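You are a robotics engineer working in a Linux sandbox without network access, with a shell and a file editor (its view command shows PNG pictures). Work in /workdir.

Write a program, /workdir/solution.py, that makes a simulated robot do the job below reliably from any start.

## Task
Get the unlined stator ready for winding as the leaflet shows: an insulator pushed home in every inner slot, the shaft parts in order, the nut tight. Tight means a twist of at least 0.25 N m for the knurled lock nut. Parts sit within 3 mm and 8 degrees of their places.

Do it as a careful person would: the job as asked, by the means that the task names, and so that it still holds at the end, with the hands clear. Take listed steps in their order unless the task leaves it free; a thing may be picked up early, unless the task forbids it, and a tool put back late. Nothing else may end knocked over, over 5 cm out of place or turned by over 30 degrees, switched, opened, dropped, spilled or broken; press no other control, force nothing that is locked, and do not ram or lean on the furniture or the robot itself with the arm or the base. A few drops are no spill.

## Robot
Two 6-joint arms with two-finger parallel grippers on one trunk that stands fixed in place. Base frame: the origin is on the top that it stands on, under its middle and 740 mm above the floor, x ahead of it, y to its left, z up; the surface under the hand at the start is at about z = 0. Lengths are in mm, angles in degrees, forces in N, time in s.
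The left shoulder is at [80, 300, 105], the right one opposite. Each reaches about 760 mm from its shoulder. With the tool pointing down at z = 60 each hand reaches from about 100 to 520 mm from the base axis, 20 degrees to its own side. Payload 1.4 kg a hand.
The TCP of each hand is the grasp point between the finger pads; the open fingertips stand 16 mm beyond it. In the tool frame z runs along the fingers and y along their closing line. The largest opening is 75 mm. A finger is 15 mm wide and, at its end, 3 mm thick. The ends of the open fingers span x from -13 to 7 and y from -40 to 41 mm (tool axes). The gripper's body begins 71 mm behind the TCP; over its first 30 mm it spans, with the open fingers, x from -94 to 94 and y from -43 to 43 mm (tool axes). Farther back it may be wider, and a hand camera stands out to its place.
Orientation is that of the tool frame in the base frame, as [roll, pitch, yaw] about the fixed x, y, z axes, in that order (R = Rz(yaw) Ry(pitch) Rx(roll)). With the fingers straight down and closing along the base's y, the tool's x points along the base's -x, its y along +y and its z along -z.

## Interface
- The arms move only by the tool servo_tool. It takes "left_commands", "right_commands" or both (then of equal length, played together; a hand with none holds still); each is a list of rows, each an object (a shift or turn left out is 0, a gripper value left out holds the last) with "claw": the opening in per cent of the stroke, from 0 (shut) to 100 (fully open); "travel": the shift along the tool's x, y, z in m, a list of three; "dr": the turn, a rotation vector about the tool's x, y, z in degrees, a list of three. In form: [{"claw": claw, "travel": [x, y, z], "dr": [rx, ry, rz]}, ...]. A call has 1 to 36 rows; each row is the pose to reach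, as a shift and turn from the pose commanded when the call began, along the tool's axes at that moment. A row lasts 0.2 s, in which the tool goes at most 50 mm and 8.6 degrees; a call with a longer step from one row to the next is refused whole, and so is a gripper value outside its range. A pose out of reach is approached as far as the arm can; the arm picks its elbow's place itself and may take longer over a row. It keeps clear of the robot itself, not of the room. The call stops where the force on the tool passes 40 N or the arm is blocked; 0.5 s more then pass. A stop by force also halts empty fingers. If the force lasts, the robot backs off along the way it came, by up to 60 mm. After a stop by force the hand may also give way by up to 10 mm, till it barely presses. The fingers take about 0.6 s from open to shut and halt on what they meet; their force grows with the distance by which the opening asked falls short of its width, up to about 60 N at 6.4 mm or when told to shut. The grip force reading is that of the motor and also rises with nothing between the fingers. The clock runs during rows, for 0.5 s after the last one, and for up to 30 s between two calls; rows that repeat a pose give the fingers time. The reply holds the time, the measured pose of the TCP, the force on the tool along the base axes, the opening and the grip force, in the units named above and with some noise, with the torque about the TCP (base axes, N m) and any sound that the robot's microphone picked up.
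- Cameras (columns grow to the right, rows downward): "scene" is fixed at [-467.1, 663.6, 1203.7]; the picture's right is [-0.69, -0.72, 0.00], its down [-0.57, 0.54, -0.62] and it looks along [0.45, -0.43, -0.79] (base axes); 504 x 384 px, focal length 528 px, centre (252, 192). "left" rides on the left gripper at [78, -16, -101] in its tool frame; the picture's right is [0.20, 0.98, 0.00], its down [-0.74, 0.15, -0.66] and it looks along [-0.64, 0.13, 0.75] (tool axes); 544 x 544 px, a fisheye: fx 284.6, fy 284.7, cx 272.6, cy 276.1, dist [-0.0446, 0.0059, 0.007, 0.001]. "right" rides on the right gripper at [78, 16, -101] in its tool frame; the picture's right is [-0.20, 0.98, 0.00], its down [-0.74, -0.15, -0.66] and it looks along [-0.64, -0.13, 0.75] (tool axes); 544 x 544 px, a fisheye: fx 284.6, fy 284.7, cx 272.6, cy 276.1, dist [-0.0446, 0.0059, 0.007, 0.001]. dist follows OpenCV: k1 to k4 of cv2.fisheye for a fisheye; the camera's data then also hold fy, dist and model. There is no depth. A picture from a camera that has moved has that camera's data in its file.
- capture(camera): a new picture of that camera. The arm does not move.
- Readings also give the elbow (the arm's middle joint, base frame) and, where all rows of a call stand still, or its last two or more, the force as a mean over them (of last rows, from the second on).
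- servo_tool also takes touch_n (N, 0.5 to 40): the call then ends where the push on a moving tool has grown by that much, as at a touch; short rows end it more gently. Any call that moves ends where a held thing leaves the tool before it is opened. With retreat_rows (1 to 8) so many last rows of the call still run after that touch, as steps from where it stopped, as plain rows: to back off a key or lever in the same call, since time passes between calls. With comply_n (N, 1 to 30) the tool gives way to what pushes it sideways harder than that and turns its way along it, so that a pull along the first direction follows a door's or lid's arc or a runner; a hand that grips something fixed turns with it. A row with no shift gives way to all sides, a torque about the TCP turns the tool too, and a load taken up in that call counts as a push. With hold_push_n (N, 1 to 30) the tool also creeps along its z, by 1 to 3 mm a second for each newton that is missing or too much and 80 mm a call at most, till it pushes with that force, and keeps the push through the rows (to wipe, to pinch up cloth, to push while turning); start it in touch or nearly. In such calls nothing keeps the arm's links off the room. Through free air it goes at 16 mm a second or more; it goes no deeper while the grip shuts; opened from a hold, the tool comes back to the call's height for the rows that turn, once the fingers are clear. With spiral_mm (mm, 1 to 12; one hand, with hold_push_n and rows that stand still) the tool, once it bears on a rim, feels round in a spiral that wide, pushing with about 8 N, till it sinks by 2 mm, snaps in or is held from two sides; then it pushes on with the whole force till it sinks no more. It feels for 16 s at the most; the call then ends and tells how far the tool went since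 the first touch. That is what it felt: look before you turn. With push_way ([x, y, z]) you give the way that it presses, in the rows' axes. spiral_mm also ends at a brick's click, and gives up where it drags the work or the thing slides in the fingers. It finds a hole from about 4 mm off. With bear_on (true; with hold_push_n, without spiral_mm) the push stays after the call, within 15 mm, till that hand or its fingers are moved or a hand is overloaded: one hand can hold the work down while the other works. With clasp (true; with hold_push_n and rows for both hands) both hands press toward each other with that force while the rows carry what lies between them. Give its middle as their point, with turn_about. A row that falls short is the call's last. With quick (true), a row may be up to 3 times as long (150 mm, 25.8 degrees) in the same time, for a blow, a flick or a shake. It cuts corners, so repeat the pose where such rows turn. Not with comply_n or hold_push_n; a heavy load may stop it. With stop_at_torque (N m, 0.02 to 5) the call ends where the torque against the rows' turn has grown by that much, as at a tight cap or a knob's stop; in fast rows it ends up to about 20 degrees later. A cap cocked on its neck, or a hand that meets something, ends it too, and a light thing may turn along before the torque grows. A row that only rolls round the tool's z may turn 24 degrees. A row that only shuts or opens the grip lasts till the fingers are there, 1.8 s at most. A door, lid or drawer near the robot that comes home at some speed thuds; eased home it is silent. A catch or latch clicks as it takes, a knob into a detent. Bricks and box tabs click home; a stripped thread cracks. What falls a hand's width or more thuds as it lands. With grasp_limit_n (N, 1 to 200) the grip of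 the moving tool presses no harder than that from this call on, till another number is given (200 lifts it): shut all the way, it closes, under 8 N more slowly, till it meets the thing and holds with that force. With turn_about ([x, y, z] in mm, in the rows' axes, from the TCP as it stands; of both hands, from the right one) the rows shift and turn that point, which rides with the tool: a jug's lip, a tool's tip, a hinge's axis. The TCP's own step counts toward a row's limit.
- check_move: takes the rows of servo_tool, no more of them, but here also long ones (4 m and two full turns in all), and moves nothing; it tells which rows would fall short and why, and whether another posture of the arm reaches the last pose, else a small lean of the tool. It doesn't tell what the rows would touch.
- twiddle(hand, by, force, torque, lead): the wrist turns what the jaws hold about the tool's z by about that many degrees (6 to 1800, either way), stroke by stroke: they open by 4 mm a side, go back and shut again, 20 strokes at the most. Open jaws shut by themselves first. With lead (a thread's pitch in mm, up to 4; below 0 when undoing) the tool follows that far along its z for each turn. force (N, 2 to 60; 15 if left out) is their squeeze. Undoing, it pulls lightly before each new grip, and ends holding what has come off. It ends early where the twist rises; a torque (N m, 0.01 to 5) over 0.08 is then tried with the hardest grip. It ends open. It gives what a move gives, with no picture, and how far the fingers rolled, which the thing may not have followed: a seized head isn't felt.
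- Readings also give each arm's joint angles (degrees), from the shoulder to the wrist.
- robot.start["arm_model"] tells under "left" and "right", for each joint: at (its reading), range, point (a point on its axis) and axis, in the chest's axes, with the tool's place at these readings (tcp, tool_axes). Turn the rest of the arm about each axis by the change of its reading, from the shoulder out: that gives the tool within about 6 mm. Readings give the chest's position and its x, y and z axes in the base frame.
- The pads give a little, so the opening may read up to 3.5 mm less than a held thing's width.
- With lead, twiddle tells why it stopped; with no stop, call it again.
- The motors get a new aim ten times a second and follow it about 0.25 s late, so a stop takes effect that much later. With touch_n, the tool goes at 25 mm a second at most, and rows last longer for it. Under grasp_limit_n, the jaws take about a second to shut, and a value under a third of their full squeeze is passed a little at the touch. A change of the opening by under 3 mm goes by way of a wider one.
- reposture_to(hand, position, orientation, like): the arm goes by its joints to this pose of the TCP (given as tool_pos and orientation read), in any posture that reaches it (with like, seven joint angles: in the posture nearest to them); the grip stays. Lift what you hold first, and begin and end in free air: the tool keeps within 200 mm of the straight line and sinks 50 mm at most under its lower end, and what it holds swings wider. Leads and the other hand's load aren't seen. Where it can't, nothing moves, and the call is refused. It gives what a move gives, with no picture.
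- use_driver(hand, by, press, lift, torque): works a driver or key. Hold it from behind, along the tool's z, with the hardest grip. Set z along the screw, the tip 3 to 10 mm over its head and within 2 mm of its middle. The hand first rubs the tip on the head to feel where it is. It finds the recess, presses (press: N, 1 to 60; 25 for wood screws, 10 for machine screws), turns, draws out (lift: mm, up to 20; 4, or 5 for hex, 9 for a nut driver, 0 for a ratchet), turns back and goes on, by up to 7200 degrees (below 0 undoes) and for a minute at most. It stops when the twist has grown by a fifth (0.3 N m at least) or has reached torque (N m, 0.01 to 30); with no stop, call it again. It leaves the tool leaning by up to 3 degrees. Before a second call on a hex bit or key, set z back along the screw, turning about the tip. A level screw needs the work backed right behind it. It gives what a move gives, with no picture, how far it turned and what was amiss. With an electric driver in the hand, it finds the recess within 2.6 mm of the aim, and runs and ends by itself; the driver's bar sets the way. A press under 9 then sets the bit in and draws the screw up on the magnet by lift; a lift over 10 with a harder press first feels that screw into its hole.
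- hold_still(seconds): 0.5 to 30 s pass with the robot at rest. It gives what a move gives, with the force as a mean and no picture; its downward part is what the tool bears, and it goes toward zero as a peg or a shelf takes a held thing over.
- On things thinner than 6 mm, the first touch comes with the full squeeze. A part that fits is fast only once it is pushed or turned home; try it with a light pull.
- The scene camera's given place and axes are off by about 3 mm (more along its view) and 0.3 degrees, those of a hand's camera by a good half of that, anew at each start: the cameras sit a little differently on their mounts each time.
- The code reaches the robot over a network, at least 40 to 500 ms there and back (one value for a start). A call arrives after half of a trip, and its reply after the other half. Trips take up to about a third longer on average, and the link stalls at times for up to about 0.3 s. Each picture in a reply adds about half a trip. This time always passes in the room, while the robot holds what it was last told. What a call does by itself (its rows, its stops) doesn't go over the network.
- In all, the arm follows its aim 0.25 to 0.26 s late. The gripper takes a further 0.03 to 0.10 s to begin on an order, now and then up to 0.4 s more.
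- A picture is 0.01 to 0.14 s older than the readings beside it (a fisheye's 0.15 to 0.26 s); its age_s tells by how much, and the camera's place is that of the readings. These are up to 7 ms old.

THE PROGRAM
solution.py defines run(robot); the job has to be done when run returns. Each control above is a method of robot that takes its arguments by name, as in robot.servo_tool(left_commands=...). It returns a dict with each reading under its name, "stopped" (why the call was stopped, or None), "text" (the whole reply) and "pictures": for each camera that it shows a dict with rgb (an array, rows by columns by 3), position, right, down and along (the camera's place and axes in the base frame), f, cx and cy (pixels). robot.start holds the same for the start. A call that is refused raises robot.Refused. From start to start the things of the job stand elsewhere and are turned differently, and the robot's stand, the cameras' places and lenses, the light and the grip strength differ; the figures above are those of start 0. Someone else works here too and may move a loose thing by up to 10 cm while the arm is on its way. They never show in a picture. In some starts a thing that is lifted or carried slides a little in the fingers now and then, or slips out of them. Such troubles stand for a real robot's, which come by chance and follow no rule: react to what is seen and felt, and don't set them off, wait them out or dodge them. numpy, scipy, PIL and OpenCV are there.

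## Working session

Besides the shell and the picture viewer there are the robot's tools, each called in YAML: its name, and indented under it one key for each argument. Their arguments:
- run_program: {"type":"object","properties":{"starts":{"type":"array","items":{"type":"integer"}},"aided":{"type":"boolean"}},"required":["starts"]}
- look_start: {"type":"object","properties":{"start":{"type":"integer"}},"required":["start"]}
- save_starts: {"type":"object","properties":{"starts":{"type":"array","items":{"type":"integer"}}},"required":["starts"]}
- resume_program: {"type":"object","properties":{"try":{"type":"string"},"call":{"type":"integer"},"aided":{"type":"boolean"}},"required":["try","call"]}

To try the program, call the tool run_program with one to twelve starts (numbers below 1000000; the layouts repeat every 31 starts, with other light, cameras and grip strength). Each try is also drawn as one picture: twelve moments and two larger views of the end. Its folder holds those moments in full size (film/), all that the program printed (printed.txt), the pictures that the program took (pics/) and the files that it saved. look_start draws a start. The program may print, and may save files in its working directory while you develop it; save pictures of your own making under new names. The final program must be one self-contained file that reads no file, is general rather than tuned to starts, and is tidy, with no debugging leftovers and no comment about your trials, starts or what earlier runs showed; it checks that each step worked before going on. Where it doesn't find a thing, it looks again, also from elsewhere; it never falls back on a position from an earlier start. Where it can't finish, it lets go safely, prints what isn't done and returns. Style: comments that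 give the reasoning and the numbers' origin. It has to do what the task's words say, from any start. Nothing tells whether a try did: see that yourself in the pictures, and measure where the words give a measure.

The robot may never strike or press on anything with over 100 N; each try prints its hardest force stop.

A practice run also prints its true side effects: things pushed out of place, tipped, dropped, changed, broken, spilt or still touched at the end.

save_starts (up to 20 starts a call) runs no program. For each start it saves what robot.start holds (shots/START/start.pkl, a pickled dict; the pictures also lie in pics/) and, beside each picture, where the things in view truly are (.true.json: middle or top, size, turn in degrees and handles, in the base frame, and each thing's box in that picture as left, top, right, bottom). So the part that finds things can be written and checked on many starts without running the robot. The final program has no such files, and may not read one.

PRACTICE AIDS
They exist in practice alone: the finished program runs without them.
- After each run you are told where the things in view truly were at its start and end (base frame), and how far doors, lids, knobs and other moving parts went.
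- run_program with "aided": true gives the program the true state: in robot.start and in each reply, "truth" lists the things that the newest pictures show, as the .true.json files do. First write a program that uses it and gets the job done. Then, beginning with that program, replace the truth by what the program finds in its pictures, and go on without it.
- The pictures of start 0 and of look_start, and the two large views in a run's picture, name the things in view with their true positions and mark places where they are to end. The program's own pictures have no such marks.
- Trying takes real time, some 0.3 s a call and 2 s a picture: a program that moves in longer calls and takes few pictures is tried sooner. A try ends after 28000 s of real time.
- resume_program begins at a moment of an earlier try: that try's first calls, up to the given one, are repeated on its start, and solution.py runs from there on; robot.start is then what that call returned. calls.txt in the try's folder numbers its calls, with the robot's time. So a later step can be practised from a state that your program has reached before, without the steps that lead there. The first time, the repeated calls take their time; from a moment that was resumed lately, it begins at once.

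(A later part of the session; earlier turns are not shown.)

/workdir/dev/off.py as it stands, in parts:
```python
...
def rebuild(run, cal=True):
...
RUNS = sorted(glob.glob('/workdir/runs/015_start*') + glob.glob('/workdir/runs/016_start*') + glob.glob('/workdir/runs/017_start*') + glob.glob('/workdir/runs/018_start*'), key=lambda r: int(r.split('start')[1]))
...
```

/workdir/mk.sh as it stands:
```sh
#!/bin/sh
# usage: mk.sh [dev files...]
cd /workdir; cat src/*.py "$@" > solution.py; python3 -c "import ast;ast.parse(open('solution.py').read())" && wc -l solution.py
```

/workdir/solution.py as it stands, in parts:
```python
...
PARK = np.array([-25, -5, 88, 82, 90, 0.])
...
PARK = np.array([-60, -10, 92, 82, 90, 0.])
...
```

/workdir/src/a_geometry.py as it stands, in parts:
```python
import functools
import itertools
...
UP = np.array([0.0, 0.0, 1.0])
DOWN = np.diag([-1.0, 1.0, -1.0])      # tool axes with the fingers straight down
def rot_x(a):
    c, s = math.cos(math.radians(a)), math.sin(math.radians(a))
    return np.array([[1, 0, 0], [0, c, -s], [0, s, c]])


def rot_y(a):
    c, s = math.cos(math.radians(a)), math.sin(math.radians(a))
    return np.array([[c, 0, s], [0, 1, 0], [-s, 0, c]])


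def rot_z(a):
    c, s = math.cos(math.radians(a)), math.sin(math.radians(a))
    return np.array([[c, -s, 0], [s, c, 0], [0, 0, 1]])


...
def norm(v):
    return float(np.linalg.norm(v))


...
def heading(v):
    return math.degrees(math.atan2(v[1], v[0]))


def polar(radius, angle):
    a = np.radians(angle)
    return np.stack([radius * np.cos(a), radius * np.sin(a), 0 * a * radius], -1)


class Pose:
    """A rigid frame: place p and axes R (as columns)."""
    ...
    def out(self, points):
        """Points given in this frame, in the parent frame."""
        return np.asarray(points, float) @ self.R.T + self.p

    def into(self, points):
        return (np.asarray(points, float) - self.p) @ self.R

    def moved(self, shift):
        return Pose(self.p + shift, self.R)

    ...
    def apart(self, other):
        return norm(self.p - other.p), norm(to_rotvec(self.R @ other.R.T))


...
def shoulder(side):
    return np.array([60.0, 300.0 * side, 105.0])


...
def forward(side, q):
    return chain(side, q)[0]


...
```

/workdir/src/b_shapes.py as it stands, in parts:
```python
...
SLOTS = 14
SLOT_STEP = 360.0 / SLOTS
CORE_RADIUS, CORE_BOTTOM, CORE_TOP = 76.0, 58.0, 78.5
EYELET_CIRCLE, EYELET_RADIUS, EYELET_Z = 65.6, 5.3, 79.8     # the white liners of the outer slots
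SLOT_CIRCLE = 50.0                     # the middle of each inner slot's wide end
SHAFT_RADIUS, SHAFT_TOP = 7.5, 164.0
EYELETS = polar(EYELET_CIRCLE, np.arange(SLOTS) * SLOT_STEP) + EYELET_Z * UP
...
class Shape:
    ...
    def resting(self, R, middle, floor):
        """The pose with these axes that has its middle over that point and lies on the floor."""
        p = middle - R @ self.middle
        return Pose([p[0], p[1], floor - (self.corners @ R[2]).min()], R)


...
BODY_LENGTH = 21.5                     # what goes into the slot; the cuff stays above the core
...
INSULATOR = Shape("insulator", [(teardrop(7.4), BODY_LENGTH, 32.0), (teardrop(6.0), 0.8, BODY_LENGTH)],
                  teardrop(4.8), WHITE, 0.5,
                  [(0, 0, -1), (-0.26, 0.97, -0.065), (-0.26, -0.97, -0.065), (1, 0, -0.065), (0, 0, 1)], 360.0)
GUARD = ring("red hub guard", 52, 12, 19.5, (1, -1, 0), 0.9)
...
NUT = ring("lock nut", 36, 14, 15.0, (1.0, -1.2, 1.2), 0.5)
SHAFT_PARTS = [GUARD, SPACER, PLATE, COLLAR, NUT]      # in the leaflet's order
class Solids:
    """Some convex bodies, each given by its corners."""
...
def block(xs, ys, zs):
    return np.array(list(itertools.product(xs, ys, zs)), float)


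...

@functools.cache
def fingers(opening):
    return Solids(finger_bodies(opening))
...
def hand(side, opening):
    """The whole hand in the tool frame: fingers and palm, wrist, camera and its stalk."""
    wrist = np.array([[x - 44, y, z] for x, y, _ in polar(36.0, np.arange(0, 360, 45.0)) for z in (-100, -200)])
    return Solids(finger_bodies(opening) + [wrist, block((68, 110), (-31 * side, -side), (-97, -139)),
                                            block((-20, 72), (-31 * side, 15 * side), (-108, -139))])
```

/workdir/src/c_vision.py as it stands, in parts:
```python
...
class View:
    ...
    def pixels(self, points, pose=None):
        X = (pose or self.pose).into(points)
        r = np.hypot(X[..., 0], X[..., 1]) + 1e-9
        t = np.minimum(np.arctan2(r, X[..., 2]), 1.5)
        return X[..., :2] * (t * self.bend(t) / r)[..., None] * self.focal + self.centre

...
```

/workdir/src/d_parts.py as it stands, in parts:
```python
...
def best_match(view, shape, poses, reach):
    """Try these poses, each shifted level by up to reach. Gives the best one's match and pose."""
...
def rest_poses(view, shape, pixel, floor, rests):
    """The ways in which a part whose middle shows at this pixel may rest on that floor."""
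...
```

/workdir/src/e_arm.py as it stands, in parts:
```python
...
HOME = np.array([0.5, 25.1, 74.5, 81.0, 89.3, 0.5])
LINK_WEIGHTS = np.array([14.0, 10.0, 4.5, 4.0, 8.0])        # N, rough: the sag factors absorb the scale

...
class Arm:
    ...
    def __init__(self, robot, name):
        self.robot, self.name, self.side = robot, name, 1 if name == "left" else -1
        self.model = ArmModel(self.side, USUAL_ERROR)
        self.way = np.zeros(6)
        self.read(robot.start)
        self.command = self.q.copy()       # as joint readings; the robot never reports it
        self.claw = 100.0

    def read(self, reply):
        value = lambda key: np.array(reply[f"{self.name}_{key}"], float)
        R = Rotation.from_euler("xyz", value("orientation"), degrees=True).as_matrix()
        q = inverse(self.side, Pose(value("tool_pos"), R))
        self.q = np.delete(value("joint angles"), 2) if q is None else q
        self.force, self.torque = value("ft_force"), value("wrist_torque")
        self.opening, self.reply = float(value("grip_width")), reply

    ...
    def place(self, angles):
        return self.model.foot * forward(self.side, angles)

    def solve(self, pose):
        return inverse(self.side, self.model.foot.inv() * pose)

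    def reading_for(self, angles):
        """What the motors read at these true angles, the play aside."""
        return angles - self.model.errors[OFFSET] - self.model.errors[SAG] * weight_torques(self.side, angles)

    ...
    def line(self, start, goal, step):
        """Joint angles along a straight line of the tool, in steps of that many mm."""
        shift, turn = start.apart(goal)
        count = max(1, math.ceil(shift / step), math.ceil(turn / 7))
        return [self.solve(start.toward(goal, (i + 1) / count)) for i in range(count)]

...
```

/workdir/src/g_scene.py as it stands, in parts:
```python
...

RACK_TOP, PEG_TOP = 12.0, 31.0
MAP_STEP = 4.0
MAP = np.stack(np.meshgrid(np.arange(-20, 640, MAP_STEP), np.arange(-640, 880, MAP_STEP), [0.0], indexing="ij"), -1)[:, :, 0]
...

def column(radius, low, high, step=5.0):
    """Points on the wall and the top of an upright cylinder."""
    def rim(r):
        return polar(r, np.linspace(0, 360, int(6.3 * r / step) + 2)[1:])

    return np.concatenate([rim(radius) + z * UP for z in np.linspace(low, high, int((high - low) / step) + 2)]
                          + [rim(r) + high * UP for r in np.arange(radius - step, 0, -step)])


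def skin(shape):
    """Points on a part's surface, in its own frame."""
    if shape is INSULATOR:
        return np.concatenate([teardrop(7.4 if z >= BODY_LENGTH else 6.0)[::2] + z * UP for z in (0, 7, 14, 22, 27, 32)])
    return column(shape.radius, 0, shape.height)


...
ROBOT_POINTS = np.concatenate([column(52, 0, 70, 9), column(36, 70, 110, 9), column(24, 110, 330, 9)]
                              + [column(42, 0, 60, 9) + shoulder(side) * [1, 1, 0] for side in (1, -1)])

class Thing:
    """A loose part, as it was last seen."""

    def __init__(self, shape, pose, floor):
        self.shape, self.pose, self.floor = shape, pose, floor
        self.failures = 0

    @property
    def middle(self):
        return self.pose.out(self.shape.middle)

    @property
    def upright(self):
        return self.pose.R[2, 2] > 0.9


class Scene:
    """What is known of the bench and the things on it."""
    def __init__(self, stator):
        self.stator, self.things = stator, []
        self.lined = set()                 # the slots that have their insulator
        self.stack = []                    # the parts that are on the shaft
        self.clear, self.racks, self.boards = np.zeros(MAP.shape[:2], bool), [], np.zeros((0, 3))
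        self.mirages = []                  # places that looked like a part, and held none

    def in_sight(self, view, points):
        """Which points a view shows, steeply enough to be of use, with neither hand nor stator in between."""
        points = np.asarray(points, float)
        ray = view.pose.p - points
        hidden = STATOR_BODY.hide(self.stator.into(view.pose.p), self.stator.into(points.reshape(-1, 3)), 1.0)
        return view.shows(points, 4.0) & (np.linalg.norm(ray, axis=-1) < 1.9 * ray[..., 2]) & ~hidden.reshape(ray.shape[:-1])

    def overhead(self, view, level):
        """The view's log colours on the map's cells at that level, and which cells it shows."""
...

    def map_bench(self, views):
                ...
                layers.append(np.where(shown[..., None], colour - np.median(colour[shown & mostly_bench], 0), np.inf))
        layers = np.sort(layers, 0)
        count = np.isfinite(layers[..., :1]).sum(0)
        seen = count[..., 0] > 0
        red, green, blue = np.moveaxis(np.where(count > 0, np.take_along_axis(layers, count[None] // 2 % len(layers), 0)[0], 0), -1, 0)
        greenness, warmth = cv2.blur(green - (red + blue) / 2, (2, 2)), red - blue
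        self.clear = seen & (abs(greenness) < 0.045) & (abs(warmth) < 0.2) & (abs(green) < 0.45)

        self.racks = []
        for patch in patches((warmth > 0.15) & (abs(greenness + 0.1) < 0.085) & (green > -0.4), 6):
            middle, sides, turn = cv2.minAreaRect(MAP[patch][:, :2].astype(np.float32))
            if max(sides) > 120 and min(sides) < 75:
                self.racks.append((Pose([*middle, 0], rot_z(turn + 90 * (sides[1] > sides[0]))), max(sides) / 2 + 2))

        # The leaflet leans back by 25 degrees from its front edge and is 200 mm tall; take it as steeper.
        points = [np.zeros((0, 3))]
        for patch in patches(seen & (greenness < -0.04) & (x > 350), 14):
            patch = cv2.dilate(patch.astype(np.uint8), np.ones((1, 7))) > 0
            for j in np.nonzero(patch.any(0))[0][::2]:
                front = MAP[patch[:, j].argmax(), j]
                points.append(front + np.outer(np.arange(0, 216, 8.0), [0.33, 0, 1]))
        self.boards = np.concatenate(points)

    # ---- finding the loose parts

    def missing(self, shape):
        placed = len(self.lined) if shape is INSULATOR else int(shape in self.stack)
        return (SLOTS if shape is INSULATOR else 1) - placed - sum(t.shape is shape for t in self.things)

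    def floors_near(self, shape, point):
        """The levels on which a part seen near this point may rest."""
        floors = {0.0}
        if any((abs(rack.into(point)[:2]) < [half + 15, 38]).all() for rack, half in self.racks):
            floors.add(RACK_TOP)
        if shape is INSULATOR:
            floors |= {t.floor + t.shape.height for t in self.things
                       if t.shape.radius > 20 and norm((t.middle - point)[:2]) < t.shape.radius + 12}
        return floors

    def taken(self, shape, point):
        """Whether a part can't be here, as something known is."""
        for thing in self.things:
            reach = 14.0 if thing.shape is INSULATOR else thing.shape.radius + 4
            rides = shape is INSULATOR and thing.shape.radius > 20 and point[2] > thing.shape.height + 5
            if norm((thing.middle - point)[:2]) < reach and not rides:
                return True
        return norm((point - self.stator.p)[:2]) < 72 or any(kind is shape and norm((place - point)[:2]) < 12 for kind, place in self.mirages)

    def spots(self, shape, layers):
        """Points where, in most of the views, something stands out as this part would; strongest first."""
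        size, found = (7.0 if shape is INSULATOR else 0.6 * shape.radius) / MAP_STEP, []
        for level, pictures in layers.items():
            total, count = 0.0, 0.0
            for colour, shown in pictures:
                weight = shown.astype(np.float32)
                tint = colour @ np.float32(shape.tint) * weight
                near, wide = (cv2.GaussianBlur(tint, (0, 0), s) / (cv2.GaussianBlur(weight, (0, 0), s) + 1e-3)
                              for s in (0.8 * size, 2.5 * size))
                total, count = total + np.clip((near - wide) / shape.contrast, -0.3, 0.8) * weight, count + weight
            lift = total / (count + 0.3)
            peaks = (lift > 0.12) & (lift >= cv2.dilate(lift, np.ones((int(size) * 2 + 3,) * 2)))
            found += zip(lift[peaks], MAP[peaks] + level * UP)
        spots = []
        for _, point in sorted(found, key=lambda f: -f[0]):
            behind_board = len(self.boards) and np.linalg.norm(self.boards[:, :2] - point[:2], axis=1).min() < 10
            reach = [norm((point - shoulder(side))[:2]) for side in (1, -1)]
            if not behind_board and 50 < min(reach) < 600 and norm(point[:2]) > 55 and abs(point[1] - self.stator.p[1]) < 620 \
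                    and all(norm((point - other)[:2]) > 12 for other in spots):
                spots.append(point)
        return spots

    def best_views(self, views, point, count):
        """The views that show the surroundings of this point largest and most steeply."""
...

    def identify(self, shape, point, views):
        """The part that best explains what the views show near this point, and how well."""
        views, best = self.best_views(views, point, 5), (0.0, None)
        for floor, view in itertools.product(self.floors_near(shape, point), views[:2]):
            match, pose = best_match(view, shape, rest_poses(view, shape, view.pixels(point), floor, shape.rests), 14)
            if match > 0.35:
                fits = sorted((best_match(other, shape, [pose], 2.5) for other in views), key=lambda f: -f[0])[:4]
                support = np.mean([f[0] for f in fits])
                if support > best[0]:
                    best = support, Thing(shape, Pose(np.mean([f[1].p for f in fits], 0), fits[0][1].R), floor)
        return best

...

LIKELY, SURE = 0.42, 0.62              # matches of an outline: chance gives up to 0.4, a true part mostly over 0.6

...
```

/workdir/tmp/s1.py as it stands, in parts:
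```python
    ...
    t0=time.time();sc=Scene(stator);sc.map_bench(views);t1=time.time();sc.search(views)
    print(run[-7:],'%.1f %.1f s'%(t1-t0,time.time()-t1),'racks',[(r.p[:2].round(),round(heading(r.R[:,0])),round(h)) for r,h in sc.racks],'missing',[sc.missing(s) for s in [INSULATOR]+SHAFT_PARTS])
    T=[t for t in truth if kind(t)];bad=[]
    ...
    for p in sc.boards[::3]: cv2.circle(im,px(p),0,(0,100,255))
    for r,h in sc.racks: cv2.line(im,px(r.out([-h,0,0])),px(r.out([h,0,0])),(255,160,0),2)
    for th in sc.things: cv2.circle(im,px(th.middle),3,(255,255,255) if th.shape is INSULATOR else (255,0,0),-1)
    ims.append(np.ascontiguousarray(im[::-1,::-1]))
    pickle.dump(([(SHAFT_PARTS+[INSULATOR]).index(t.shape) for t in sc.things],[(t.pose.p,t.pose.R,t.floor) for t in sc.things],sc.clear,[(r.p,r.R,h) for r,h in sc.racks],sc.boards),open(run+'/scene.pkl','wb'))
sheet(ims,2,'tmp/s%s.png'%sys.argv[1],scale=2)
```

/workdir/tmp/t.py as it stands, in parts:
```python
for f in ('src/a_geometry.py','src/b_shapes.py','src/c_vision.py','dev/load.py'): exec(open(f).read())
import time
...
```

```bash
cd /workdir && python3 - <<'EOF'
s=open('/workdir/src/g_scene.py').read()
old=s[s.index("        self.racks = []\n        for patch"):s.index("    # ---- finding the loose parts")]
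new='''        # Insulators may hide a piece of a rack, so its full length is slid along what shows of it.
        self.racks, wood = [], np.clip(warmth, 0, 0.2) * (abs(greenness + 0.1) < 0.085)
        along = block(np.arange(-RACK_LENGTH / 2, RACK_LENGTH / 2 + 1, 2), (-14, 0, 14), (0,))
        for patch in sorted(patches((wood > 0.15) & (green > -0.4), 6), key=lambda patch: -patch.sum()):
            middle, sides, turn = cv2.minAreaRect(MAP[patch][:, :2].astype(np.float32))
            if max(sides) > 80 and min(sides) < 70:
                piece = Pose([*middle, 0], rot_z(turn + 90 * (sides[1] > sides[0])))
                rack = max((piece * Pose([shift, 0, 0]) for shift in range(-90, 91, 2)),
                           key=lambda rack: wood[cell(rack.out(along))].sum())
                if wood[cell(rack.out(along))].mean() > 0.13 and all(norm(rack.p - r.p) > 100 for r in self.racks):
                    self.racks.append(rack)

        # The leaflet leans back by 25 degrees from its front edge and is 200 mm tall; take it as steeper.
        standing = sum(patches(seen & (greenness < -0.04) & (x > 350), 14), np.zeros(x.shape, np.uint8))
        self.behind = np.cumsum(standing, 0) > 0
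        wider = cv2.dilate(standing, np.ones((1, 7)))
        fronts = [MAP[wider[:, j].argmax(), j] for j in np.nonzero(wider.any(0))[0][::2]]
        self.boards = (np.reshape(fronts, (-1, 1, 3)) + np.outer(np.arange(0, 216, 8.0), [0.33, 0, 1])).reshape(-1, 3)

'''
s=s.replace(old,new)
s=s.replace("RACK_TOP, PEG_TOP = 12.0, 31.0\n","RACK_LENGTH, RACK_WIDTH, RACK_TOP, PEG_TOP = 248.0, 42.0, 12.0, 31.0\nPEGS = block(np.arange(-3, 4) * 34.0, (0,), (RACK_TOP,))\nLIKELY, SURE = 0.47, 0.65              # matches of an outline: chance gives up to 0.45, a true part mostly 0.7\n")
s=s[:s.index("LIKELY, SURE = 0.42")]
s=s.replace("def column(",'''def cell(points):
    """The indices of the map's cells under these points."""
    index = np.clip(np.round((points - MAP[0, 0])[..., :2] / MAP_STEP), 0, np.array(MAP.shape[:2]) - 1).astype(int)
    return index[..., 0], index[..., 1]


def patches(mask, least):
    """The connected pieces of a mask on the map, without all that is under least cells wide."""
    mask = cv2.morphologyEx(mask.astype(np.uint8), cv2.MORPH_CLOSE, np.ones((3, 3)))
    count, labels = cv2.connectedComponents(cv2.morphologyEx(mask, cv2.MORPH_OPEN, np.ones((least | 1,) * 2)))
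    return [labels == k for k in range(1, count)]


def column(''')
s=s.replace("self.clear, self.racks, self.boards = np.zeros(MAP.shape[:2], bool), [], np.zeros((0, 3))","self.clear = self.behind = np.zeros(MAP.shape[:2], bool)       # bare bench; behind a board's front\n        self.racks, self.boards = [], np.zeros((0, 3))")
old=s[s.index("    def floors_near"):s.index("    def taken")]
new='''    def floors_near(self, shape, point):
        """The levels on which a part seen near this point may rest."""
        floors = {0.0}
        if any((abs(rack.into(point)[:2]) < [RACK_LENGTH / 2 + 10, RACK_WIDTH / 2 + 10]).all() for rack in self.racks):
            floors.add(RACK_TOP)
        if shape is INSULATOR:
            floors |= {t.floor + t.shape.height for t in self.things
                       if t.shape.radius > 20 and norm((t.middle - point)[:2]) < t.shape.radius + 12}
        return floors

'''
s=s.replace(old,new)
s=s.replace("""            behind_board = len(self.boards) and np.linalg.norm(self.boards[:, :2] - point[:2], axis=1).min() < 10
""","").replace("if not behind_board and 50","if not self.behind[cell(point)] and 50")
old=s[s.index("    def identify"):]
new='''    def weigh(self, shape, pose, floor, views):
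        """How well the best of these views bear out a part in this pose, and the part as they have it."""
        fits = sorted((best_match(view, shape, [pose], 2.5) for view in views), key=lambda f: -f[0])[:4]
        return np.mean([f[0] for f in fits]), Thing(shape, Pose(np.mean([f[1].p for f in fits], 0), fits[0][1].R), floor)

    def identify(self, shape, point, views):
        """The part that best explains what the views show near this point, and how well."""
        views, found = self.best_views(views, point, 6), [(0.0, None)]
        for floor, view in itertools.product(self.floors_near(shape, point), views[:2]):
            match, pose = best_match(view, shape, rest_poses(view, shape, view.pixels(point), floor, shape.rests), 14)
            if match > 0.35:
                found.append(self.weigh(shape, pose, floor, views))
        return max(found, key=lambda f: f[0])

    def on_pegs(self, views):
        """In a row on a rack the insulators run together in a picture, so each peg is tried by itself."""
        found = []
        for rack in self.racks:
            for peg in rack.out(PEGS):
                near = self.best_views(views, peg + 16 * UP, 6)
                poses = [INSULATOR.resting(rack.R @ rot_z(turn), peg, RACK_TOP) for turn in (90, -90)]
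                if near and not self.taken(INSULATOR, peg):
                    found += [self.weigh(INSULATOR, best_match(view, INSULATOR, [pose], 6)[1], RACK_TOP, near)
                              for view in near[:2] for pose in poses]
        return found

    def search(self, views):
        """Look in these views for the parts that are not accounted for."""
        layers = {level: [self.overhead(view, level) for view in views] for level in (10.0, 26.0)}
        for shape in SHAFT_PARTS + [INSULATOR]:
            wanted = self.missing(shape)
            if wanted <= 0:
                continue
            found = self.on_pegs(views) if shape is INSULATOR else []
            self.admit(found, SURE)
            for point in self.spots(shape, layers)[:3 * wanted + 10]:
                if self.missing(shape) > 0 and not self.taken(shape, point):
                    found.append(self.identify(shape, point, views))
                    self.admit(found[-1:], SURE)
            self.admit(found, LIKELY)
            self.debug = getattr(self, 'debug', {}); self.debug[shape.name] = found

    def admit(self, found, least):
        for match, thing in sorted(found, key=lambda f: -f[0]):
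            if match > least and self.missing(thing.shape) > 0 and not self.taken(thing.shape, thing.middle):
                thing.match = match
                self.things.append(thing)


'''
s=s.replace(old,new)
open('/workdir/src/g_scene.py','w').write(s)
s=open('/workdir/tmp/s1.py').read()
s=s.replace("round(heading(r.R[:,0])),round(h)) for r,h in sc.racks]","round(heading(r.R[:,0]))) for r in sc.racks]").replace("for r,h in sc.racks: cv2.line(im,px(r.out([-h,0,0])),px(r.out([h,0,0]))","for r in sc.racks: cv2.line(im,px(r.out([-124,0,0])),px(r.out([124,0,0]))").replace("[(r.p,r.R,h) for r,h in sc.racks],sc.boards)","[(r.p,r.R) for r in sc.racks],sc.boards,sc.behind)")
open('/workdir/tmp/s1.py','w').write(s)
EOF
export OMP_NUM_THREADS=1; (python3 tmp/s1.py 0 > tmp/g1.txt 2>&1 & python3 tmp/s1.py 1 > tmp/g2.txt 2>&1; wait); cat tmp/g1.txt tmp/g2.txt
```

```text
_start0 1.1 16.1 s racks [(array([237., 328.]), 87), (array([139., -54.]), 79)] missing [0, 0, 0, 0, 0, 0]
   low [0.66 0.73 0.77 0.77 0.8 ] best rejected [0.39 0.39 0.43]
_start3 0.8 14.0 s racks [(array([216., 426.]), 90), (array([230., -40.]), 90)] missing [0, 0, 0, 0, 0, 0]
   low [0.61 0.68 0.73 0.74 0.76] best rejected [0.19 0.2  0.2 ]
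_start5 0.8 17.5 s racks [(array([232., 224.]), 90), (array([ 234., -282.]), 90)] missing [0, 0, 0, 0, 0, 0]
   low [0.64 0.64 0.8  0.8  0.81] best rejected [0.45 0.47 0.47]
_start7 0.8 18.0 s racks [(array([233., 264.]), 82), (array([ 232., -192.]), 90)] missing [0, 0, 0, 0, 0, 0]
   low [0.61 0.67 0.79 0.8  0.8 ] best rejected [0.38 0.39 0.45]
_start1 0.9 16.2 s racks [(array([228., 276.]), 90), (array([ 207., -218.]), 85)] missing [0, 0, 0, 0, 0, 0]
   low [0.66 0.76 0.76 0.77 0.77] best rejected [0.22 0.43 0.52]
_start4 0.8 16.4 s racks [(array([194., 364.]), 92), (array([150., -88.]), 86)] missing [0, 0, 0, 0, 0, 0]
   low [0.59 0.67 0.78 0.79 0.83] best rejected [0.37 0.38 0.45]
_start6 0.8 15.3 s racks [(array([ 158., -268.]), 86), (array([230., 222.]), 90), (array([172., 848.]), 180), (array([303., 896.]), 40)] missing [0, 0, 0, 0, 0, 0]
   low [0.65 0.72 0.79 0.8  0.8 ] best rejected [0.42 0.44 0.45]
_start8 0.8 15.0 s racks [(array([ 223., -176.]), 93), (array([232., 278.]), 90)] missing [0, 0, 0, 0, 0, 0]
   low [0.67 0.73 0.8  0.8  0.81] best rejected [0.33 0.36 0.48]
```

```bash
cd /workdir && python3 - <<'EOF'
s=open('src/g_scene.py').read()
s=s.replace("if max(sides) > 80 and min(sides) < 70:","if max(sides) > 80 and min(sides) < 70 and abs(middle[1] - self.stator.p[1]) < 560:")
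s=s.replace("            self.debug = getattr(self, 'debug', {}); self.debug[shape.name] = found\n","            self.debug = getattr(self, 'debug', {}); self.debug[shape.name] = found  #DBG\n")
s=s.replace("                thing.match = match\n","                thing.match = match  #DBG\n")
s=s.replace("def skin(shape):","@functools.cache\ndef skin(shape):")
s=s.replace('''class Thing:''','''STATOR_POINTS = np.concatenate([column(CORE_RADIUS, CORE_BOTTOM, CORE_TOP, 6), EYELETS + 2 * UP,
                                column(SHAFT_RADIUS, CORE_TOP, SHAFT_TOP, 4), column(72, 0, 16, 8)])
RACK_POINTS = block(np.linspace(-RACK_LENGTH, RACK_LENGTH, 50) / 2, np.linspace(-RACK_WIDTH, RACK_WIDTH, 9) / 2, (RACK_TOP,))
PEG_POINTS = (PEGS[:, None] + block((-3, 0, 3), (-6, 0, 6), (10, PEG_TOP - RACK_TOP))).reshape(-1, 3)


class Thing:''')
s=s.replace('''    def in_sight(self''','''    def slot(self, k):
        """The pose of an insulator whose foot is just at the mouth of slot k."""
        return self.stator * Pose([0, 0, 0], rot_z((k + 0.5) * SLOT_STEP)) * Pose([SLOT_CIRCLE, 0, CORE_TOP])

    def seat(self, shape):
        """The pose of a shaft part in its place."""
        return self.stator.moved((CORE_TOP + sum(s.height for s in SHAFT_PARTS[:SHAFT_PARTS.index(shape)])) * UP)

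    def fixtures(self):
        """Points on all that stays where it is."""
        return np.concatenate([ROBOT_POINTS, self.boards, self.stator.out(STATOR_POINTS)]
                              + [rack.out(RACK_POINTS) for rack in self.racks]
                              + [self.seat(shape).out(skin(shape)) for shape in self.stack])

    def obstacles(self, without=None):
        """Points on all that a hand has to keep clear of, but for this thing and its peg."""
        pegs = np.concatenate([rack.out(PEG_POINTS) for rack in self.racks] + [np.zeros((0, 3))])
        if without is not None:
            pegs = pegs[np.linalg.norm((pegs - without.middle)[:, :2], axis=1) > 15]
        cuff = skin(INSULATOR)[skin(INSULATOR)[:, 2] > 30] - BODY_LENGTH * UP
        return np.concatenate([self.fixtures(), pegs] + [self.slot(k).out(cuff) for k in self.lined]
                              + [t.pose.out(skin(t.shape)) for t in self.things if t is not without])

    def free_spots(self, without):
        """Bare places on the bench, well apart, where a part can be put down in between."""
        bare = self.clear.copy()
        for thing in [without] + self.things:
            near = np.linalg.norm(MAP[..., :2] - thing.middle[:2], axis=-1) < thing.shape.radius + 16
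            bare[near] = thing is without and thing.floor == 0
        bare[cell(self.obstacles(without))] = False
        room = MAP_STEP * cv2.distanceTransform(np.pad(bare, 1).astype(np.uint8), cv2.DIST_L2, 5)[1:-1, 1:-1]
        left, right = (np.linalg.norm((MAP - shoulder(side))[..., :2], axis=-1) for side in (1, -1))
        # An arm has most freedom about 290 mm from its shoulder, and a short carry is better.
        worth = np.minimum(room, 90) - 0.04 * np.linalg.norm(MAP - self.stator.p, axis=-1)
        spots = []
        for reach, count in ((np.maximum(left, right), 3), (left, 4), (right, 4)):
            score = np.where((room > without.shape.radius + 18) & (abs(reach - 290) < 160), worth - 0.25 * abs(reach - 290), -np.inf)
            for _ in range(count):
                for spot in spots:
                    score[np.linalg.norm(MAP - spot, axis=-1) < 60] = -np.inf
                if np.isfinite(score.max()):
                    spots.append(MAP[np.unravel_index(score.argmax(), score.shape)])
        return spots

    def in_sight(self''')
open('src/g_scene.py','w').write(s)
s=open('src/b_shapes.py').read()
s=s.replace("SLOT_CIRCLE = 50.0 ","SLOT_CIRCLE = 50.1 ")
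open('src/b_shapes.py','w').write(s)
open('mk.sh','w').write('''#!/bin/sh
# usage: mk.sh [dev files...]   (no arguments: the clean final build)
cd /workdir
if [ $# -eq 0 ]; then cat src/*.py | grep -v '#DBG$' > solution.py; else cat src/*.py "$@" > solution.py; fi
python3 -c "import ast;ast.parse(open('solution.py').read())" && wc -l solution.py
''')
EOF
cat > src/h_plan.py <<'EOF'
# ---------------------------------------------------------------- planning

PINCH = np.array([-3.0, 0.0, 11.0])             # the middle of the pads near their tips, in the tool frame
FINGERTIP = block((-9, 4), (0,), (16,))
# An arm's own shoulder and upper arm, which turn with its first two joints.
HOUSING = np.r_[block((56,), range(-48, 49, 12), range(-55, 41, 12)), block(range(-20, 56, 12), (-48, 48), (-20, 10, 40))]
UPPER_ARM = block((36,), (-32, -16, 0, 16, 32), range(20, 270, 12))
TILT, SLIDE = 11.0, 6.0                         # how a part is tilted and set off as it feels for its hole
INSERT_DEPTH = 10.0                             # deeper, the fingertips would be among the other cuffs
HOVER = 35.0                                    # from here the camera sees a held part over the shaft's top


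def clearance(arm, angles, opening, cloud, load=None):
    """The least gap in mm between the hand, with its load, and these points, its own arm or the bench.

    The fingertips themselves may come down to the bench.
    """
    tool, body = arm.place(angles), hand(arm.side, round(opening))
    if norm((tool.p - shoulder(arm.side))[:2]) < 280:
        own = np.r_[HOUSING, UPPER_ARM @ rot_y(angles[1]).T + [20, 0, 0]]
        cloud = np.r_[cloud, Pose(shoulder(arm.side), rot_z(-arm.side * angles[0])).out(own)]
    points = tool.into(cloud)
    points = points[(abs(points - [5, 0, -75]) < [135, 95, 155]).all(1)]
    bench = tool.out(body.corners[body.corners[:, 2] < 10])[:, 2].min()
    return min(body.gap(points), bench, 99.0 if load is None else load.gap(points))


def raised(arm, tool, height):
    """Joint angles that put the tool this much higher, pitched outward as far as the reach asks."""
    out = heading(tool.p - shoulder(arm.side))
    for pitch in [0] + list(range(3, 60, 3)):
        for pulled_in in (0, 1.5 * pitch):
            R = rot_z(out) @ rot_y(-pitch) @ rot_z(-out) @ tool.R
            angles = arm.solve(Pose(tool.p + height * UP - polar(pulled_in, out), R))
            if arm.room(angles) > 1:
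                return angles
    return None


def between(arm, a, b, shift, turn):
    """Joint angles from a, which is left out, to b, in steps that shift and turn the tool about so far."""
    poses = [forward(arm.side, a + (b - a) * t) for t in np.linspace(0, 1, 5)]
    count = max(1, math.ceil(4 * max(max(np.divide(p.apart(q), (shift, turn))) for p, q in zip(poses, poses[1:]))))
    return [a + (b - a) * (i + 1) / count for i in range(count)]


def route(arm, goal, cloud, load=None):
    """Corners of a way to these joint angles that keeps well clear of all, or None.

    The hand goes up from where it is, across, and down; the lowest such way with room is taken.
    """
    start, opening = arm.angles, arm.opening
    lowest = FINGERTIP if load is None else load.corners

    def gap(angles):
        return min(clearance(arm, angles, opening, cloud, load), arm.place(angles).out(lowest)[:, 2].min())

    def climb(angles, level):
        tool = arm.place(angles)
        count = math.ceil((level - tool.p[2]) / 50)
        steps = [raised(arm, tool, (level - tool.p[2]) * (i + 1) / count) for i in range(count)]
        return [angles] + [step for step in steps if step is not None]

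    def shortfall(corners, need):
        return max([need - gap(q) for a, b in zip(corners, corners[1:]) for q in between(arm, a, b, 14, 5)], default=0)

    best = 9.0, None
    ends = [min(12.0, gap(angles) - 1) for angles in (start, goal)]
    for level in (0, 110, 150, 205, 245):
        up, down = climb(start, level), climb(goal, level)[::-1]
        tight = max(shortfall(up, ends[0]), shortfall(down, ends[1]), 0)
        middle = (up[-1] + down[0]) / 2
        for across in ([], [np.r_[middle[0], PARK[1:4], middle[4:]]]):
            # The arm trails its command and cuts corners by up to 15 mm.
            short = max(2 * tight, shortfall([up[-1]] + across + [down[0]], 20.0 if level else max(12.0, min(ends))) / 2)
            if short < best[0]:
                best = short, up[1:] + across + down
            if short <= 0:
                return best[1]
    return best[1]


class Grasp:
    """A way to hold a part: the tool's pose in the part's frame, with what the jaws then span."""

    def __init__(self, shape, rest, yaw, lean, point, cost, fits=False, tip_height=None):
        """For the part resting with these axes, pinch this point of it with the hand turned by yaw and
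        leaning to its camera's side. Only a grasp that fits leaves the part free to go to its place."""
        R, point = rot_z(yaw) @ rot_y(-lean) @ DOWN, rest @ point
        if tip_height is not None:
            point[2] = (shape.corners @ rest[2]).min() + tip_height - ((FINGERTIP - PINCH) @ R[2]).min()
        across = shape.corners @ rest.T @ R[:, 1]
        point += R[:, 1] * ((across.max() + across.min()) / 2 - point @ R[:, 1])
        self.tool = Pose([0, 0, 0], rest.T) * Pose(point - R @ PINCH, R)
        self.width, self.cost, self.fits = np.ptp(across), cost, fits
        self.opening = min(75.0, self.width + 17)


@functools.cache
def grasps(shape):
    level, found = np.eye(3), []
    if shape is INSULATOR:
        # By the wide end of the cuff. On the near side of the stator the wrist can't bring the camera
        # toward the shaft, and the broad backs of the fingers need a lean of 34 degrees to clear it.
        for yaw, twist, lean in itertools.product((0, 180), (0, 13, -13), (10, 0, 18, 34)):
            found.append(Grasp(shape, level, yaw + twist, lean, [0, 0, 28.5], 0.02 * (abs(lean - 10) + abs(twist)), True))
        for yaw, lean in itertools.product((90, 270, 65, 115, 245, 295), (0, 20, 34)):
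            found.append(Grasp(shape, level, yaw, lean, [-4.4, 0, 27], 0.5 + 0.02 * (lean + abs(yaw % 180 - 90))))
    else:
        # The guard is held high, so that the fingertips stay above the cuffs until it is centred.
        tip_height = 5.5 if shape is GUARD else max(2.0, shape.height - 13)
        for lean in (12, 20, 28, 0, 36):
            found.append(Grasp(shape, level, 0, lean, [0, 0, 0], 0.02 * abs(lean - 12), True, tip_height))
    for rest in shape.rests[1:4]:
        cuff = heading(rest[:, 2]) + 180
        # Leaning by 42.5 degrees the camera just clears the bench, and so do the fingers' backs
        # once the part has been turned upright.
        found.append(Grasp(shape, rest, cuff, 42.5, [shape.middle[0], 0, max(shape.height - 6, shape.middle[2])], 0.5, tip_height=0.5))
        for turn, lean in itertools.product((0, 180, 90, 270), (0, 25)):
            found.append(Grasp(shape, rest, cuff + turn, lean, shape.middle, 0.5 + 0.02 * lean + turn % 180 / 180, tip_height=1.0))
    return found


def twins(shape, pose):
    """The poses in which a part looks the same as in this one."""
    if shape is INSULATOR:
        return [pose]
    ends = [Pose([0, 0, 0])] + [Pose(shape.height * UP, rot_x(180))] * int(pose.R[2, 2] < 0.9)
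    return [pose * end * Pose([0, 0, 0], rot_z(k * SLOT_STEP)) for end in ends for k in range(SLOTS)]


def tilted(slot, tilt, outward, depth):
    """An insulator at a slot, narrow end down, with that end so far out from its place and so deep."""
    toe, R = np.array([-14.8, 0, 0]), rot_y(-tilt)
    return slot * Pose(toe + [outward, 0, -depth] - R @ toe, R)


class Step:
    """Take a thing with this arm and grasp to a slot (its number), the shaft (None) or a pose on the bench."""

    def __init__(self, thing, arm, grasp, target):
        self.thing, self.arm, self.grasp, self.target = thing, arm, grasp, target


class Planner:
    """Chooses arm, grasp and slot. A hold is a pair of arm and grasp; costs are small where all has room."""

    def __init__(self, scene, arms):
        self.scene, self.arms = scene, arms
        self.tables, self.failed = {}, collections.Counter()

    def ease(self, arm, tools, opening, cloud, room=4.0, gap=2.5):
        """The cost of going through these tool poses, or None if the arm can't."""
        postures = []
        for tool in tools:
            postures.append(arm.solve(tool))
            if arm.room(postures[-1]) < room:
                return None
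        gaps = []
        for angles in postures:
            gaps.append(clearance(arm, angles, opening, cloud))
            if gaps[-1] < gap:
                return None
        return 0.2 * max(0.0, 10 - min(gaps)) + 0.03 * max(0.0, 15 - min(map(arm.room, postures)))

    def way_out(self, shape, pose, floor):
        """The first part of the lift: straight up, but aslant from under the stator's rim."""
        off = pose.out(shape.middle) - self.scene.stator.p
        under = floor == 0 and norm(off[:2]) < CORE_RADIUS + shape.radius + 14
        return 24 * UP + polar(16.0 * under, heading(off))

    def on_bench(self, hold, shape, pose, floor, cloud, room=3.0, gap=2.5):
        """The cheapest way for a hold to take up or put down a resting part, as (cost, tool), or None."""
        (arm, grasp), options = hold, []
        for twin in twins(shape, pose):
            tool = twin * grasp.tool
            # The jaws have to close level, on a hand that leans by 45 degrees at most.
            if abs(tool.R[2, 1]) < 0.09 and tool.R[2, 2] < -0.7 and tool.out(FINGERTIP)[:, 2].min() > floor - 1:
                cost = self.ease(arm, [tool, tool.moved(self.way_out(shape, pose, floor))], grasp.opening, cloud, room, gap)
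                if cost is not None:
                    options.append((cost + grasp.cost + arm.doubt, tool))
        return min(options, key=lambda option: option[0], default=None)

    def in_slot(self, hold, k):
        (arm, grasp), slot = hold, self.scene.slot(k)
        parts = [tilted(slot, TILT, 0, 3), tilted(slot, 0, 0, INSERT_DEPTH + 2), tilted(slot, TILT, SLIDE, -12),
                 slot.moved(HOVER * UP)] + [slot * Pose([0, 0, 0], rot_z(turn)) for turn in (-7, 7)]
        return self.ease(arm, [part * grasp.tool for part in parts], 22, self.scene.fixtures(), 2.0, 3.0)

    def on_shaft(self, arm, tool_in_part, shape, turns):
        """The cost of threading a part on the shaft, for each of these turns that works."""
        seat, cloud, costs = self.scene.seat(shape), self.scene.fixtures(), {}
        for turn in turns:
            part = seat * Pose([0, 0, 0], rot_z(turn))
            tools = [part.moved((z - seat.p[2]) * UP) * tool_in_part for z in (SHAFT_TOP + 20, SHAFT_TOP - 8, seat.p[2])]
            cost = self.ease(arm, tools, 2 * shape.radius + 4, cloud, 2.0, 2.0)
            if cost is not None:
                costs[turn] = cost
        return costs

    def goals(self, shape):
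        """For each hold that can bring such a part to its place, the cost for each place."""
        key = shape, tuple(np.round(self.scene.stator.p / 6))
        if key not in self.tables:
            table = {}
            for arm, grasp in itertools.product(self.arms, grasps(shape)):
                if grasp.fits and shape is INSULATOR:
                    costs = {k: self.in_slot((arm, grasp), k) for k in range(SLOTS)}
                    table[arm, grasp] = {k: cost for k, cost in costs.items() if cost is not None}
                elif grasp.fits:
                    costs = self.on_shaft(arm, grasp.tool, shape, np.arange(SLOTS) * SLOT_STEP)
                    # The nut needs room for its strokes, too.
                    table[arm, grasp] = {None: min(costs.values()) + (8 if shape is NUT else 1) / len(costs)} if costs else {}
            self.tables[key] = table
        table = {hold: {k: cost + hold[0].doubt + 0.7 * self.failed[hold, k] for k, cost in costs.items() if k not in self.scene.lined}
                 for hold, costs in self.tables[key].items()}
        return {hold: costs for hold, costs in table.items() if costs}

    def pickups(self, thing, holds):
        cloud = self.scene.obstacles(thing)
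        ways = {hold: self.on_bench(hold, thing.shape, thing.pose, thing.floor, cloud) for hold in holds}
        return {hold: way[0] + self.failed[thing, hold] for hold, way in ways.items() if way is not None}

    def direct(self, things, last_arm):
        """The best step that brings one of these things straight to its place, or None.

        Things and places are matched as a whole, so that few are left for which a regrasp is needed.
        """
        goals = self.goals(things[0].shape)
        places = list({k for costs in goals.values() for k in costs})
        none = 20.0
        costs, holds = np.full((len(things), len(places)), none), {}
        for i, thing in enumerate(things):
            for hold, cost in self.pickups(thing, goals).items():
                for j, k in enumerate(places):
                    if cost + goals[hold].get(k, none) < costs[i, j]:
                        costs[i, j], holds[i, j] = cost + goals[hold][k], hold
        pairs = [pair for pair in zip(*linear_sum_assignment(costs)) if pair in holds]
        if not pairs:
            return None
        i, j = min(pairs, key=lambda pair: costs[pair] + 1.5 * (holds[pair][0] is not last_arm) + 2 * things[pair[0]].failures)
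        return Step(things[i], *holds[i, j], places[j])

    def stages(self, thing, upright_only=False):
        """Poses on free spots of the bench in which the thing can wait for another grasp."""
        shape = thing.shape
        rests = [np.eye(3)] + [thing.pose.R] * int(not thing.upright and not upright_only)
        return [shape.resting(rot_z(yaw) @ R, spot, 0.0) for spot in self.scene.free_spots(thing) for R in rests
                for yaw in range(0, 360 if shape is INSULATOR or R[2, 2] < 0.9 else 1, 30)]

    def relay(self, thing):
        """The first step of the shortest chain of regrasps that ends with the thing in its place, or None."""
        goals, stages, cloud = self.goals(thing.shape), self.stages(thing), self.scene.obstacles(thing)
        holds = list(itertools.product(self.arms, grasps(thing.shape)))

        @functools.cache
        def cost_at(hold, stage):
            way = self.on_bench(hold, thing.shape, stage, 0.0, cloud, 8.0, 5.0)
            return math.inf if way is None else way[0]

        def cheapest(options):
            return min(options, key=lambda option: option[0], default=(math.inf, None))

        in_hand = {hold: (cost, None) for hold, cost in self.pickups(thing, holds).items()}
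        for _ in range(3):
            put_down = {stage: cheapest((cost + cost_at(hold, stage), first or Step(thing, *hold, stage))
                                        for hold, (cost, first) in in_hand.items()) for stage in stages}
            put_down = {stage: option for stage, option in put_down.items() if option[0] < math.inf}
            cost, first = cheapest((cost + cost_at(hold, stage) + min(goals[hold].values()), first)
                                   for stage, (cost, first) in put_down.items() for hold in goals)
            if cost < math.inf:
                return first
            in_hand = {hold: cheapest((cost + cost_at(hold, stage), first) for stage, (cost, first) in put_down.items())
                       for hold in holds}
            in_hand = {hold: option for hold, option in in_hand.items() if option[0] < math.inf}
        return None

    def next_step(self, shape, last_arm):
        things = sorted((t for t in self.scene.things if t.shape is shape), key=lambda t: (t.failures, not t.upright))
        step = self.direct(things, last_arm) if things else None
        for thing in things:
            step = step or self.relay(thing)
        return step


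EOF
sed -i 's/^import functools/import collections\nimport functools/' src/a_geometry.py
python3 - <<'EOF'
s=open('/workdir/src/e_arm.py').read()
s=s.replace("        self.claw = 100.0\n","        self.claw = 100.0\n        self.doubt = 0.0                   # what the planner adds to the cost of using this arm\n")
s=s.replace("LINK_WEIGHTS =","PARK = np.array([-60.0, -10, 92, 82, 90, 0])               # high up, and swung out to the arm's own side\nLINK_WEIGHTS =",1)
open('/workdir/src/e_arm.py','w').write(s)
EOF
cat >> dev/off.py <<'EOF'
def scene_of(run, stator):
    k, P, clear, racks, boards, behind = pickle.load(open(run + '/scene.pkl', 'rb'))
    sc = Scene(stator); sc.clear, sc.behind, sc.boards = clear, behind, boards; sc.racks = [Pose(*r) for r in racks]
    sc.things = [Thing((SHAFT_PARTS + [INSULATOR])[i], Pose(p, R), f) for i, (p, R, f) in zip(k, P)]
    return sc
def gname(shape, g):
    R = g.tool.R; return 'g%d(yaw %d lean %d)' % (grasps(shape).index(g), heading(-R[:, 0]), math.degrees(math.acos(-R[2, 2])))
EOF
cat > tmp/p1.py <<'EOF'
exec(open('dev/off.py').read())
def dry(arms,sc,verbose=True):
    pl=Planner(sc,arms);last=arms[0];t0=time.time();log=[]
    for a in arms: a.q=PARK.copy()
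    for shape in [INSULATOR]+SHAFT_PARTS:
        for n in range(40):
            if not any(t.shape is shape for t in sc.things): break
            st=pl.next_step(shape,last)
            if st is None: log.append('STUCK %s %s'%(shape.name,[(t.middle.round(),t.upright) for t in sc.things if t.shape is shape]));sc.things=[t for t in sc.things if t.shape is not shape];break
            a=last=st.arm;th=st.thing;cloud=sc.obstacles(th)
            c,tool=pl.on_bench((a,st.grasp),shape,th.pose,th.floor,cloud)
            a.opening=st.grasp.opening;up=raised(a,tool,45);r=route(a,up,sc.obstacles()) if up is not None else None
            flag='' if r else ' NOROUTE1'
            a.q=a.reading_for(a.solve(tool.moved(pl.way_out(shape,th.pose,th.floor))));a.opening=st.grasp.width
            sc.things.remove(th)
            load=Solids([st.grasp.tool.into(block(*zip(shape.corners.min(0),shape.corners.max(0))))])
            if isinstance(st.target,Pose):
                g=raised(a,pl.on_bench((a,st.grasp),shape,st.target,0,cloud)[1],30);tg='bench(%d,%d,%s)'%(*st.target.p[:2],'up' if st.target.R[2,2]>.9 else 'lying')
            elif st.target is None:
                cs=pl.on_shaft(a,st.grasp.tool,shape,np.arange(14)*SLOT_STEP);k=min(cs,key=cs.get);g=a.solve(sc.stator*Pose(184*UP,rot_z(k))*st.grasp.tool);tg='shaft[%d]'%len(cs)
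            else: g=a.solve(sc.slot(st.target).moved(HOVER*UP)*st.grasp.tool);tg='s%d'%st.target
            r=route(a,g,sc.obstacles(),load);flag+='' if r else ' NOROUTE2'
            a.q=a.reading_for(g)
            if isinstance(st.target,Pose): sc.things.append(Thing(shape,st.target,0.0))
            elif st.target is None: sc.stack.append(shape)
            else: sc.lined.add(st.target)
            R=st.grasp.tool.R
            log.append('%s%s%d/%d>%s c%.1f%s'%(shape.name[0],a.name[0].upper(),heading(-R[:,0]),round(math.degrees(math.acos(-R[2,2]))),tg,c,flag))
    print('  %.0fs'%(time.time()-t0),len(log),' | '.join(log))
if __name__=='__main__':
  for run in RUNS[int(sys.argv[1])::2]:
    arms,stator,views,truth=rebuild(run);print(run[-7:]);dry(arms,scene_of(run,stator))
EOF
export OMP_NUM_THREADS=1; (python3 tmp/p1.py 0 > tmp/g1.txt 2>&1 & python3 tmp/p1.py 1 > tmp/g2.txt 2>&1; wait); cat tmp/g1.txt tmp/g2.txt
```

```text
_start0
  6s 20 iL0/0>s2 c0.2 | iL0/0>s8 c0.2 | iL0/0>s9 c0.2 | iL0/0>s10 c0.2 | iL-13/0>s3 c0.5 | iL0/10>s12 c0.0 | iL0/10>s13 c0.3 | iL0/0>s1 c1.1 | iL0/0>s0 c0.2 | iL0/10>s11 c0.6 | iL180/34>s6 c0.5 | iL180/34>s5 c0.5 | iL13/0>s7 c1.5 | iL-167/0>bench(68,114,up) c0.5 | iL180/34>s4 c0.5 | rL0/20>shaft[5] c0.2 | bL0/28>shaft[5] c0.3 | gL0/20>shaft[5] c0.2 | bL0/28>shaft[5] c0.3 | lR0/28>shaft[4] c0.3
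_start3
  13s 18 iL0/0>s2 c0.2 | iL0/0>s10 c0.2 | iL0/0>s11 c0.2 | iL0/0>s1 c0.2 | iL0/0>s3 c0.2 | iL0/0>s12 c0.2 | iL0/0>s9 c0.4 | iL13/0>s8 c0.5 | iL0/10>s13 c0.0 | iL13/0>s0 c0.8 | iL180/34>s7 c0.5 | iL180/34>s4 c0.5 | STUCK insulator [(array([177., 246.,  16.]), np.True_), (array([  77., -153.,   16.]), np.True_)] | rL0/20>shaft[5] c0.2 | bL0/28>shaft[5] c0.3 | gL0/20>shaft[5] c0.2 | bL0/28>shaft[5] c0.3 | lL0/20>shaft[5] c0.2
_start5
  20s 27 iL180/34>s5 c0.5 | iR0/10>s0 c0.0 | iR0/0>s11 c1.2 | iR0/0>s6 c0.2 | iR180/34>s7 c0.5 | iR180/34>s8 c0.8 | iR0/10>s13 c1.2 | iL180/34>s4 c1.7 | iL0/0>bench(72,-116,up) c0.2 | iR0/10>s1 c0.0 | iL0/34>bench(80,120,up) c0.5 | iR0/10>s3 c0.0 | iL0/10>bench(72,-116,up) c0.0 | iR0/10>s2 c0.0 | iR15/86>bench(371,-444,lying) c1.3 | iR-74/86>bench(119,-3,lying) c0.5 | iR0/86>bench(59,-129,lying) c0.5 | iR-74/44>bench(157,-568,up) c0.5 | iR180/34>s9 c0.5 | iR-74/44>bench(157,-568,up) c0.5 | iR180/34>s10 c0.5 | STUCK insulator [(array([  68., -116.,   11.]), np.False_)] | rR0/28>shaft[5] c0.3 | bR0/28>shaft[5] c0.3 | gR0/20>shaft[4] c0.2 | bR0/28>shaft[5] c0.3 | lR0/28>shaft[5] c0.3
_start7
  15s 25 iL0/0>s2 c0.2 | iL0/0>s8 c0.2 | iL0/0>s1 c0.2 | iL0/0>s7 c0.4 | iL-13/0>s9 c0.5 | iL13/0>s0 c0.8 | iL0/10>s13 c1.1 | iR180/34>s10 c0.8 | iR0/10>bench(96,-108,up) c0.9 | iL0/10>s12 c0.0 | iR90/0>bench(92,-112,up) c0.5 | iL0/10>s11 c0.0 | iR0/10>bench(100,102,up) c0.3 | iL180/34>s6 c0.5 | iR0/34>bench(93,43,up) c0.8 | iL180/34>s5 c0.5 | iR180/10>bench(87,-108,up) c0.0 | iL180/34>s4 c0.5 NOROUTE1 NOROUTE2 | STUCK insulator [(array([161., 290.,  16.]), np.True_)] | rL0/20>shaft[5] c0.2 | bL0/28>shaft[5] c0.3 | gL0/0>bench(104,100,up) c1.3 | gL0/20>shaft[5] c0.2 | bL0/20>shaft[5] c0.2 | lR0/36>shaft[5] c0.5
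_start1
  14s 26 iL0/0>s2 c0.2 | iL0/0>s7 c0.2 | iL0/0>s8 c0.2 | iL0/0>s1 c0.2 | iL0/10>s13 c0.0 | iL180/34>s6 c1.5 | iR180/34>s11 c0.5 | iR0/10>bench(116,92,up) c0.0 | iL0/10>s0 c0.0 | iR0/10>bench(116,92,up) c0.9 | iL0/10>s12 c0.0 | iR-13/10>bench(116,92,up) c0.6 | iL0/10>s10 c0.0 | iL-90/0>bench(116,92,up) c1.8 | iL0/10>s9 c0.0 | iR13/34>bench(96,4,up) c0.7 | iL180/34>s5 c0.5 | iL180/10>bench(115,94,up) c0.2 | iL180/34>s4 c0.5 | iR0/10>bench(108,94,up) c0.0 | iL180/34>s3 c0.5 | rL0/20>shaft[5] c0.2 | bL0/28>shaft[5] c0.3 | gL0/20>shaft[5] c0.2 | bR0/28>shaft[5] c0.3 | lR0/28>shaft[5] c0.3
_start4
  17s 18 iL0/0>s1 c0.2 | iL0/0>s9 c0.2 | iL0/0>s0 c0.2 | iL0/0>s13 c0.2 | iL0/0>s8 c0.2 | iL-13/0>s10 c0.5 | iL-13/0>s2 c0.5 | iL0/0>s11 c1.1 | iL0/0>s12 c0.4 | iL180/34>s6 c0.5 | iL180/34>s3 c0.5 | iL13/0>s7 c1.8 | STUCK insulator [(array([203., -30.,   6.]), np.False_), (array([ 309., -184.,   26.]), np.True_)] | rL0/20>shaft[4] c0.2 | bL0/28>shaft[4] c0.3 | gL0/20>shaft[5] c0.2 | bL0/20>shaft[4] c0.2 | lL0/28>shaft[5] c0.3
_start6
  14s 25 iR-13/0>s12 c0.5 | iR13/0>s5 c0.5 | iR0/10>s0 c0.0 | iR0/0>s6 c1.2 | iR0/0>s11 c0.2 | iR180/34>s8 c0.5 | iR180/34>s7 c1.2 | iL180/34>s4 c1.5 | iL0/10>bench(92,112,up) c0.0 | iR0/10>s13 c0.0 | iL-90/34>bench(88,116,up) c1.2 NOROUTE2 | iR0/10>s1 c0.0 | iL0/10>bench(92,112,up) c0.0 | iR0/10>s3 c0.0 | iL0/10>bench(92,112,up) c0.0 | iR0/10>s2 c0.0 | iR-90/0>bench(161,-7,up) c1.0 | iR180/34>s9 c0.5 | STUCK insulator [(array([ 155., -303.,   28.]), np.True_)] | rL0/0>bench(88,112,up) c0.7 | rR0/20>shaft[5] c0.2 | bL0/28>shaft[3] c0.3 | gR0/20>shaft[5] c0.2 | bR0/20>shaft[4] c0.2 | lR0/20>shaft[5] c0.2
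_start8
  12s 21 iL0/10>s0 c0.0 | iL0/0>s2 c1.1 | iL0/0>s7 c0.2 | iL180/34>s5 c0.5 | iR0/0>s6 c0.2 | iR0/0>s12 c0.2 | iR13/0>s11 c0.5 | iR0/10>s13 c0.0 | iR180/34>s8 c0.5 | iR180/34>s9 c0.5 | iR180/34>s10 c0.5 | iL65/34>bench(344,209,up) c2.5 | iL180/34>s4 c0.5 | iL65/0>bench(297,476,up) c1.7 | iL180/34>s3 c0.5 | STUCK insulator [(array([185., 171.,   6.]), np.False_)] | rR0/28>shaft[5] c0.3 | bL0/28>shaft[4] c0.3 | STUCK green index plate [(array([390.,  15.,   5.]), np.True_)] | bR0/20>shaft[4] c0.2 | lR0/28>shaft[5] c0.3
```

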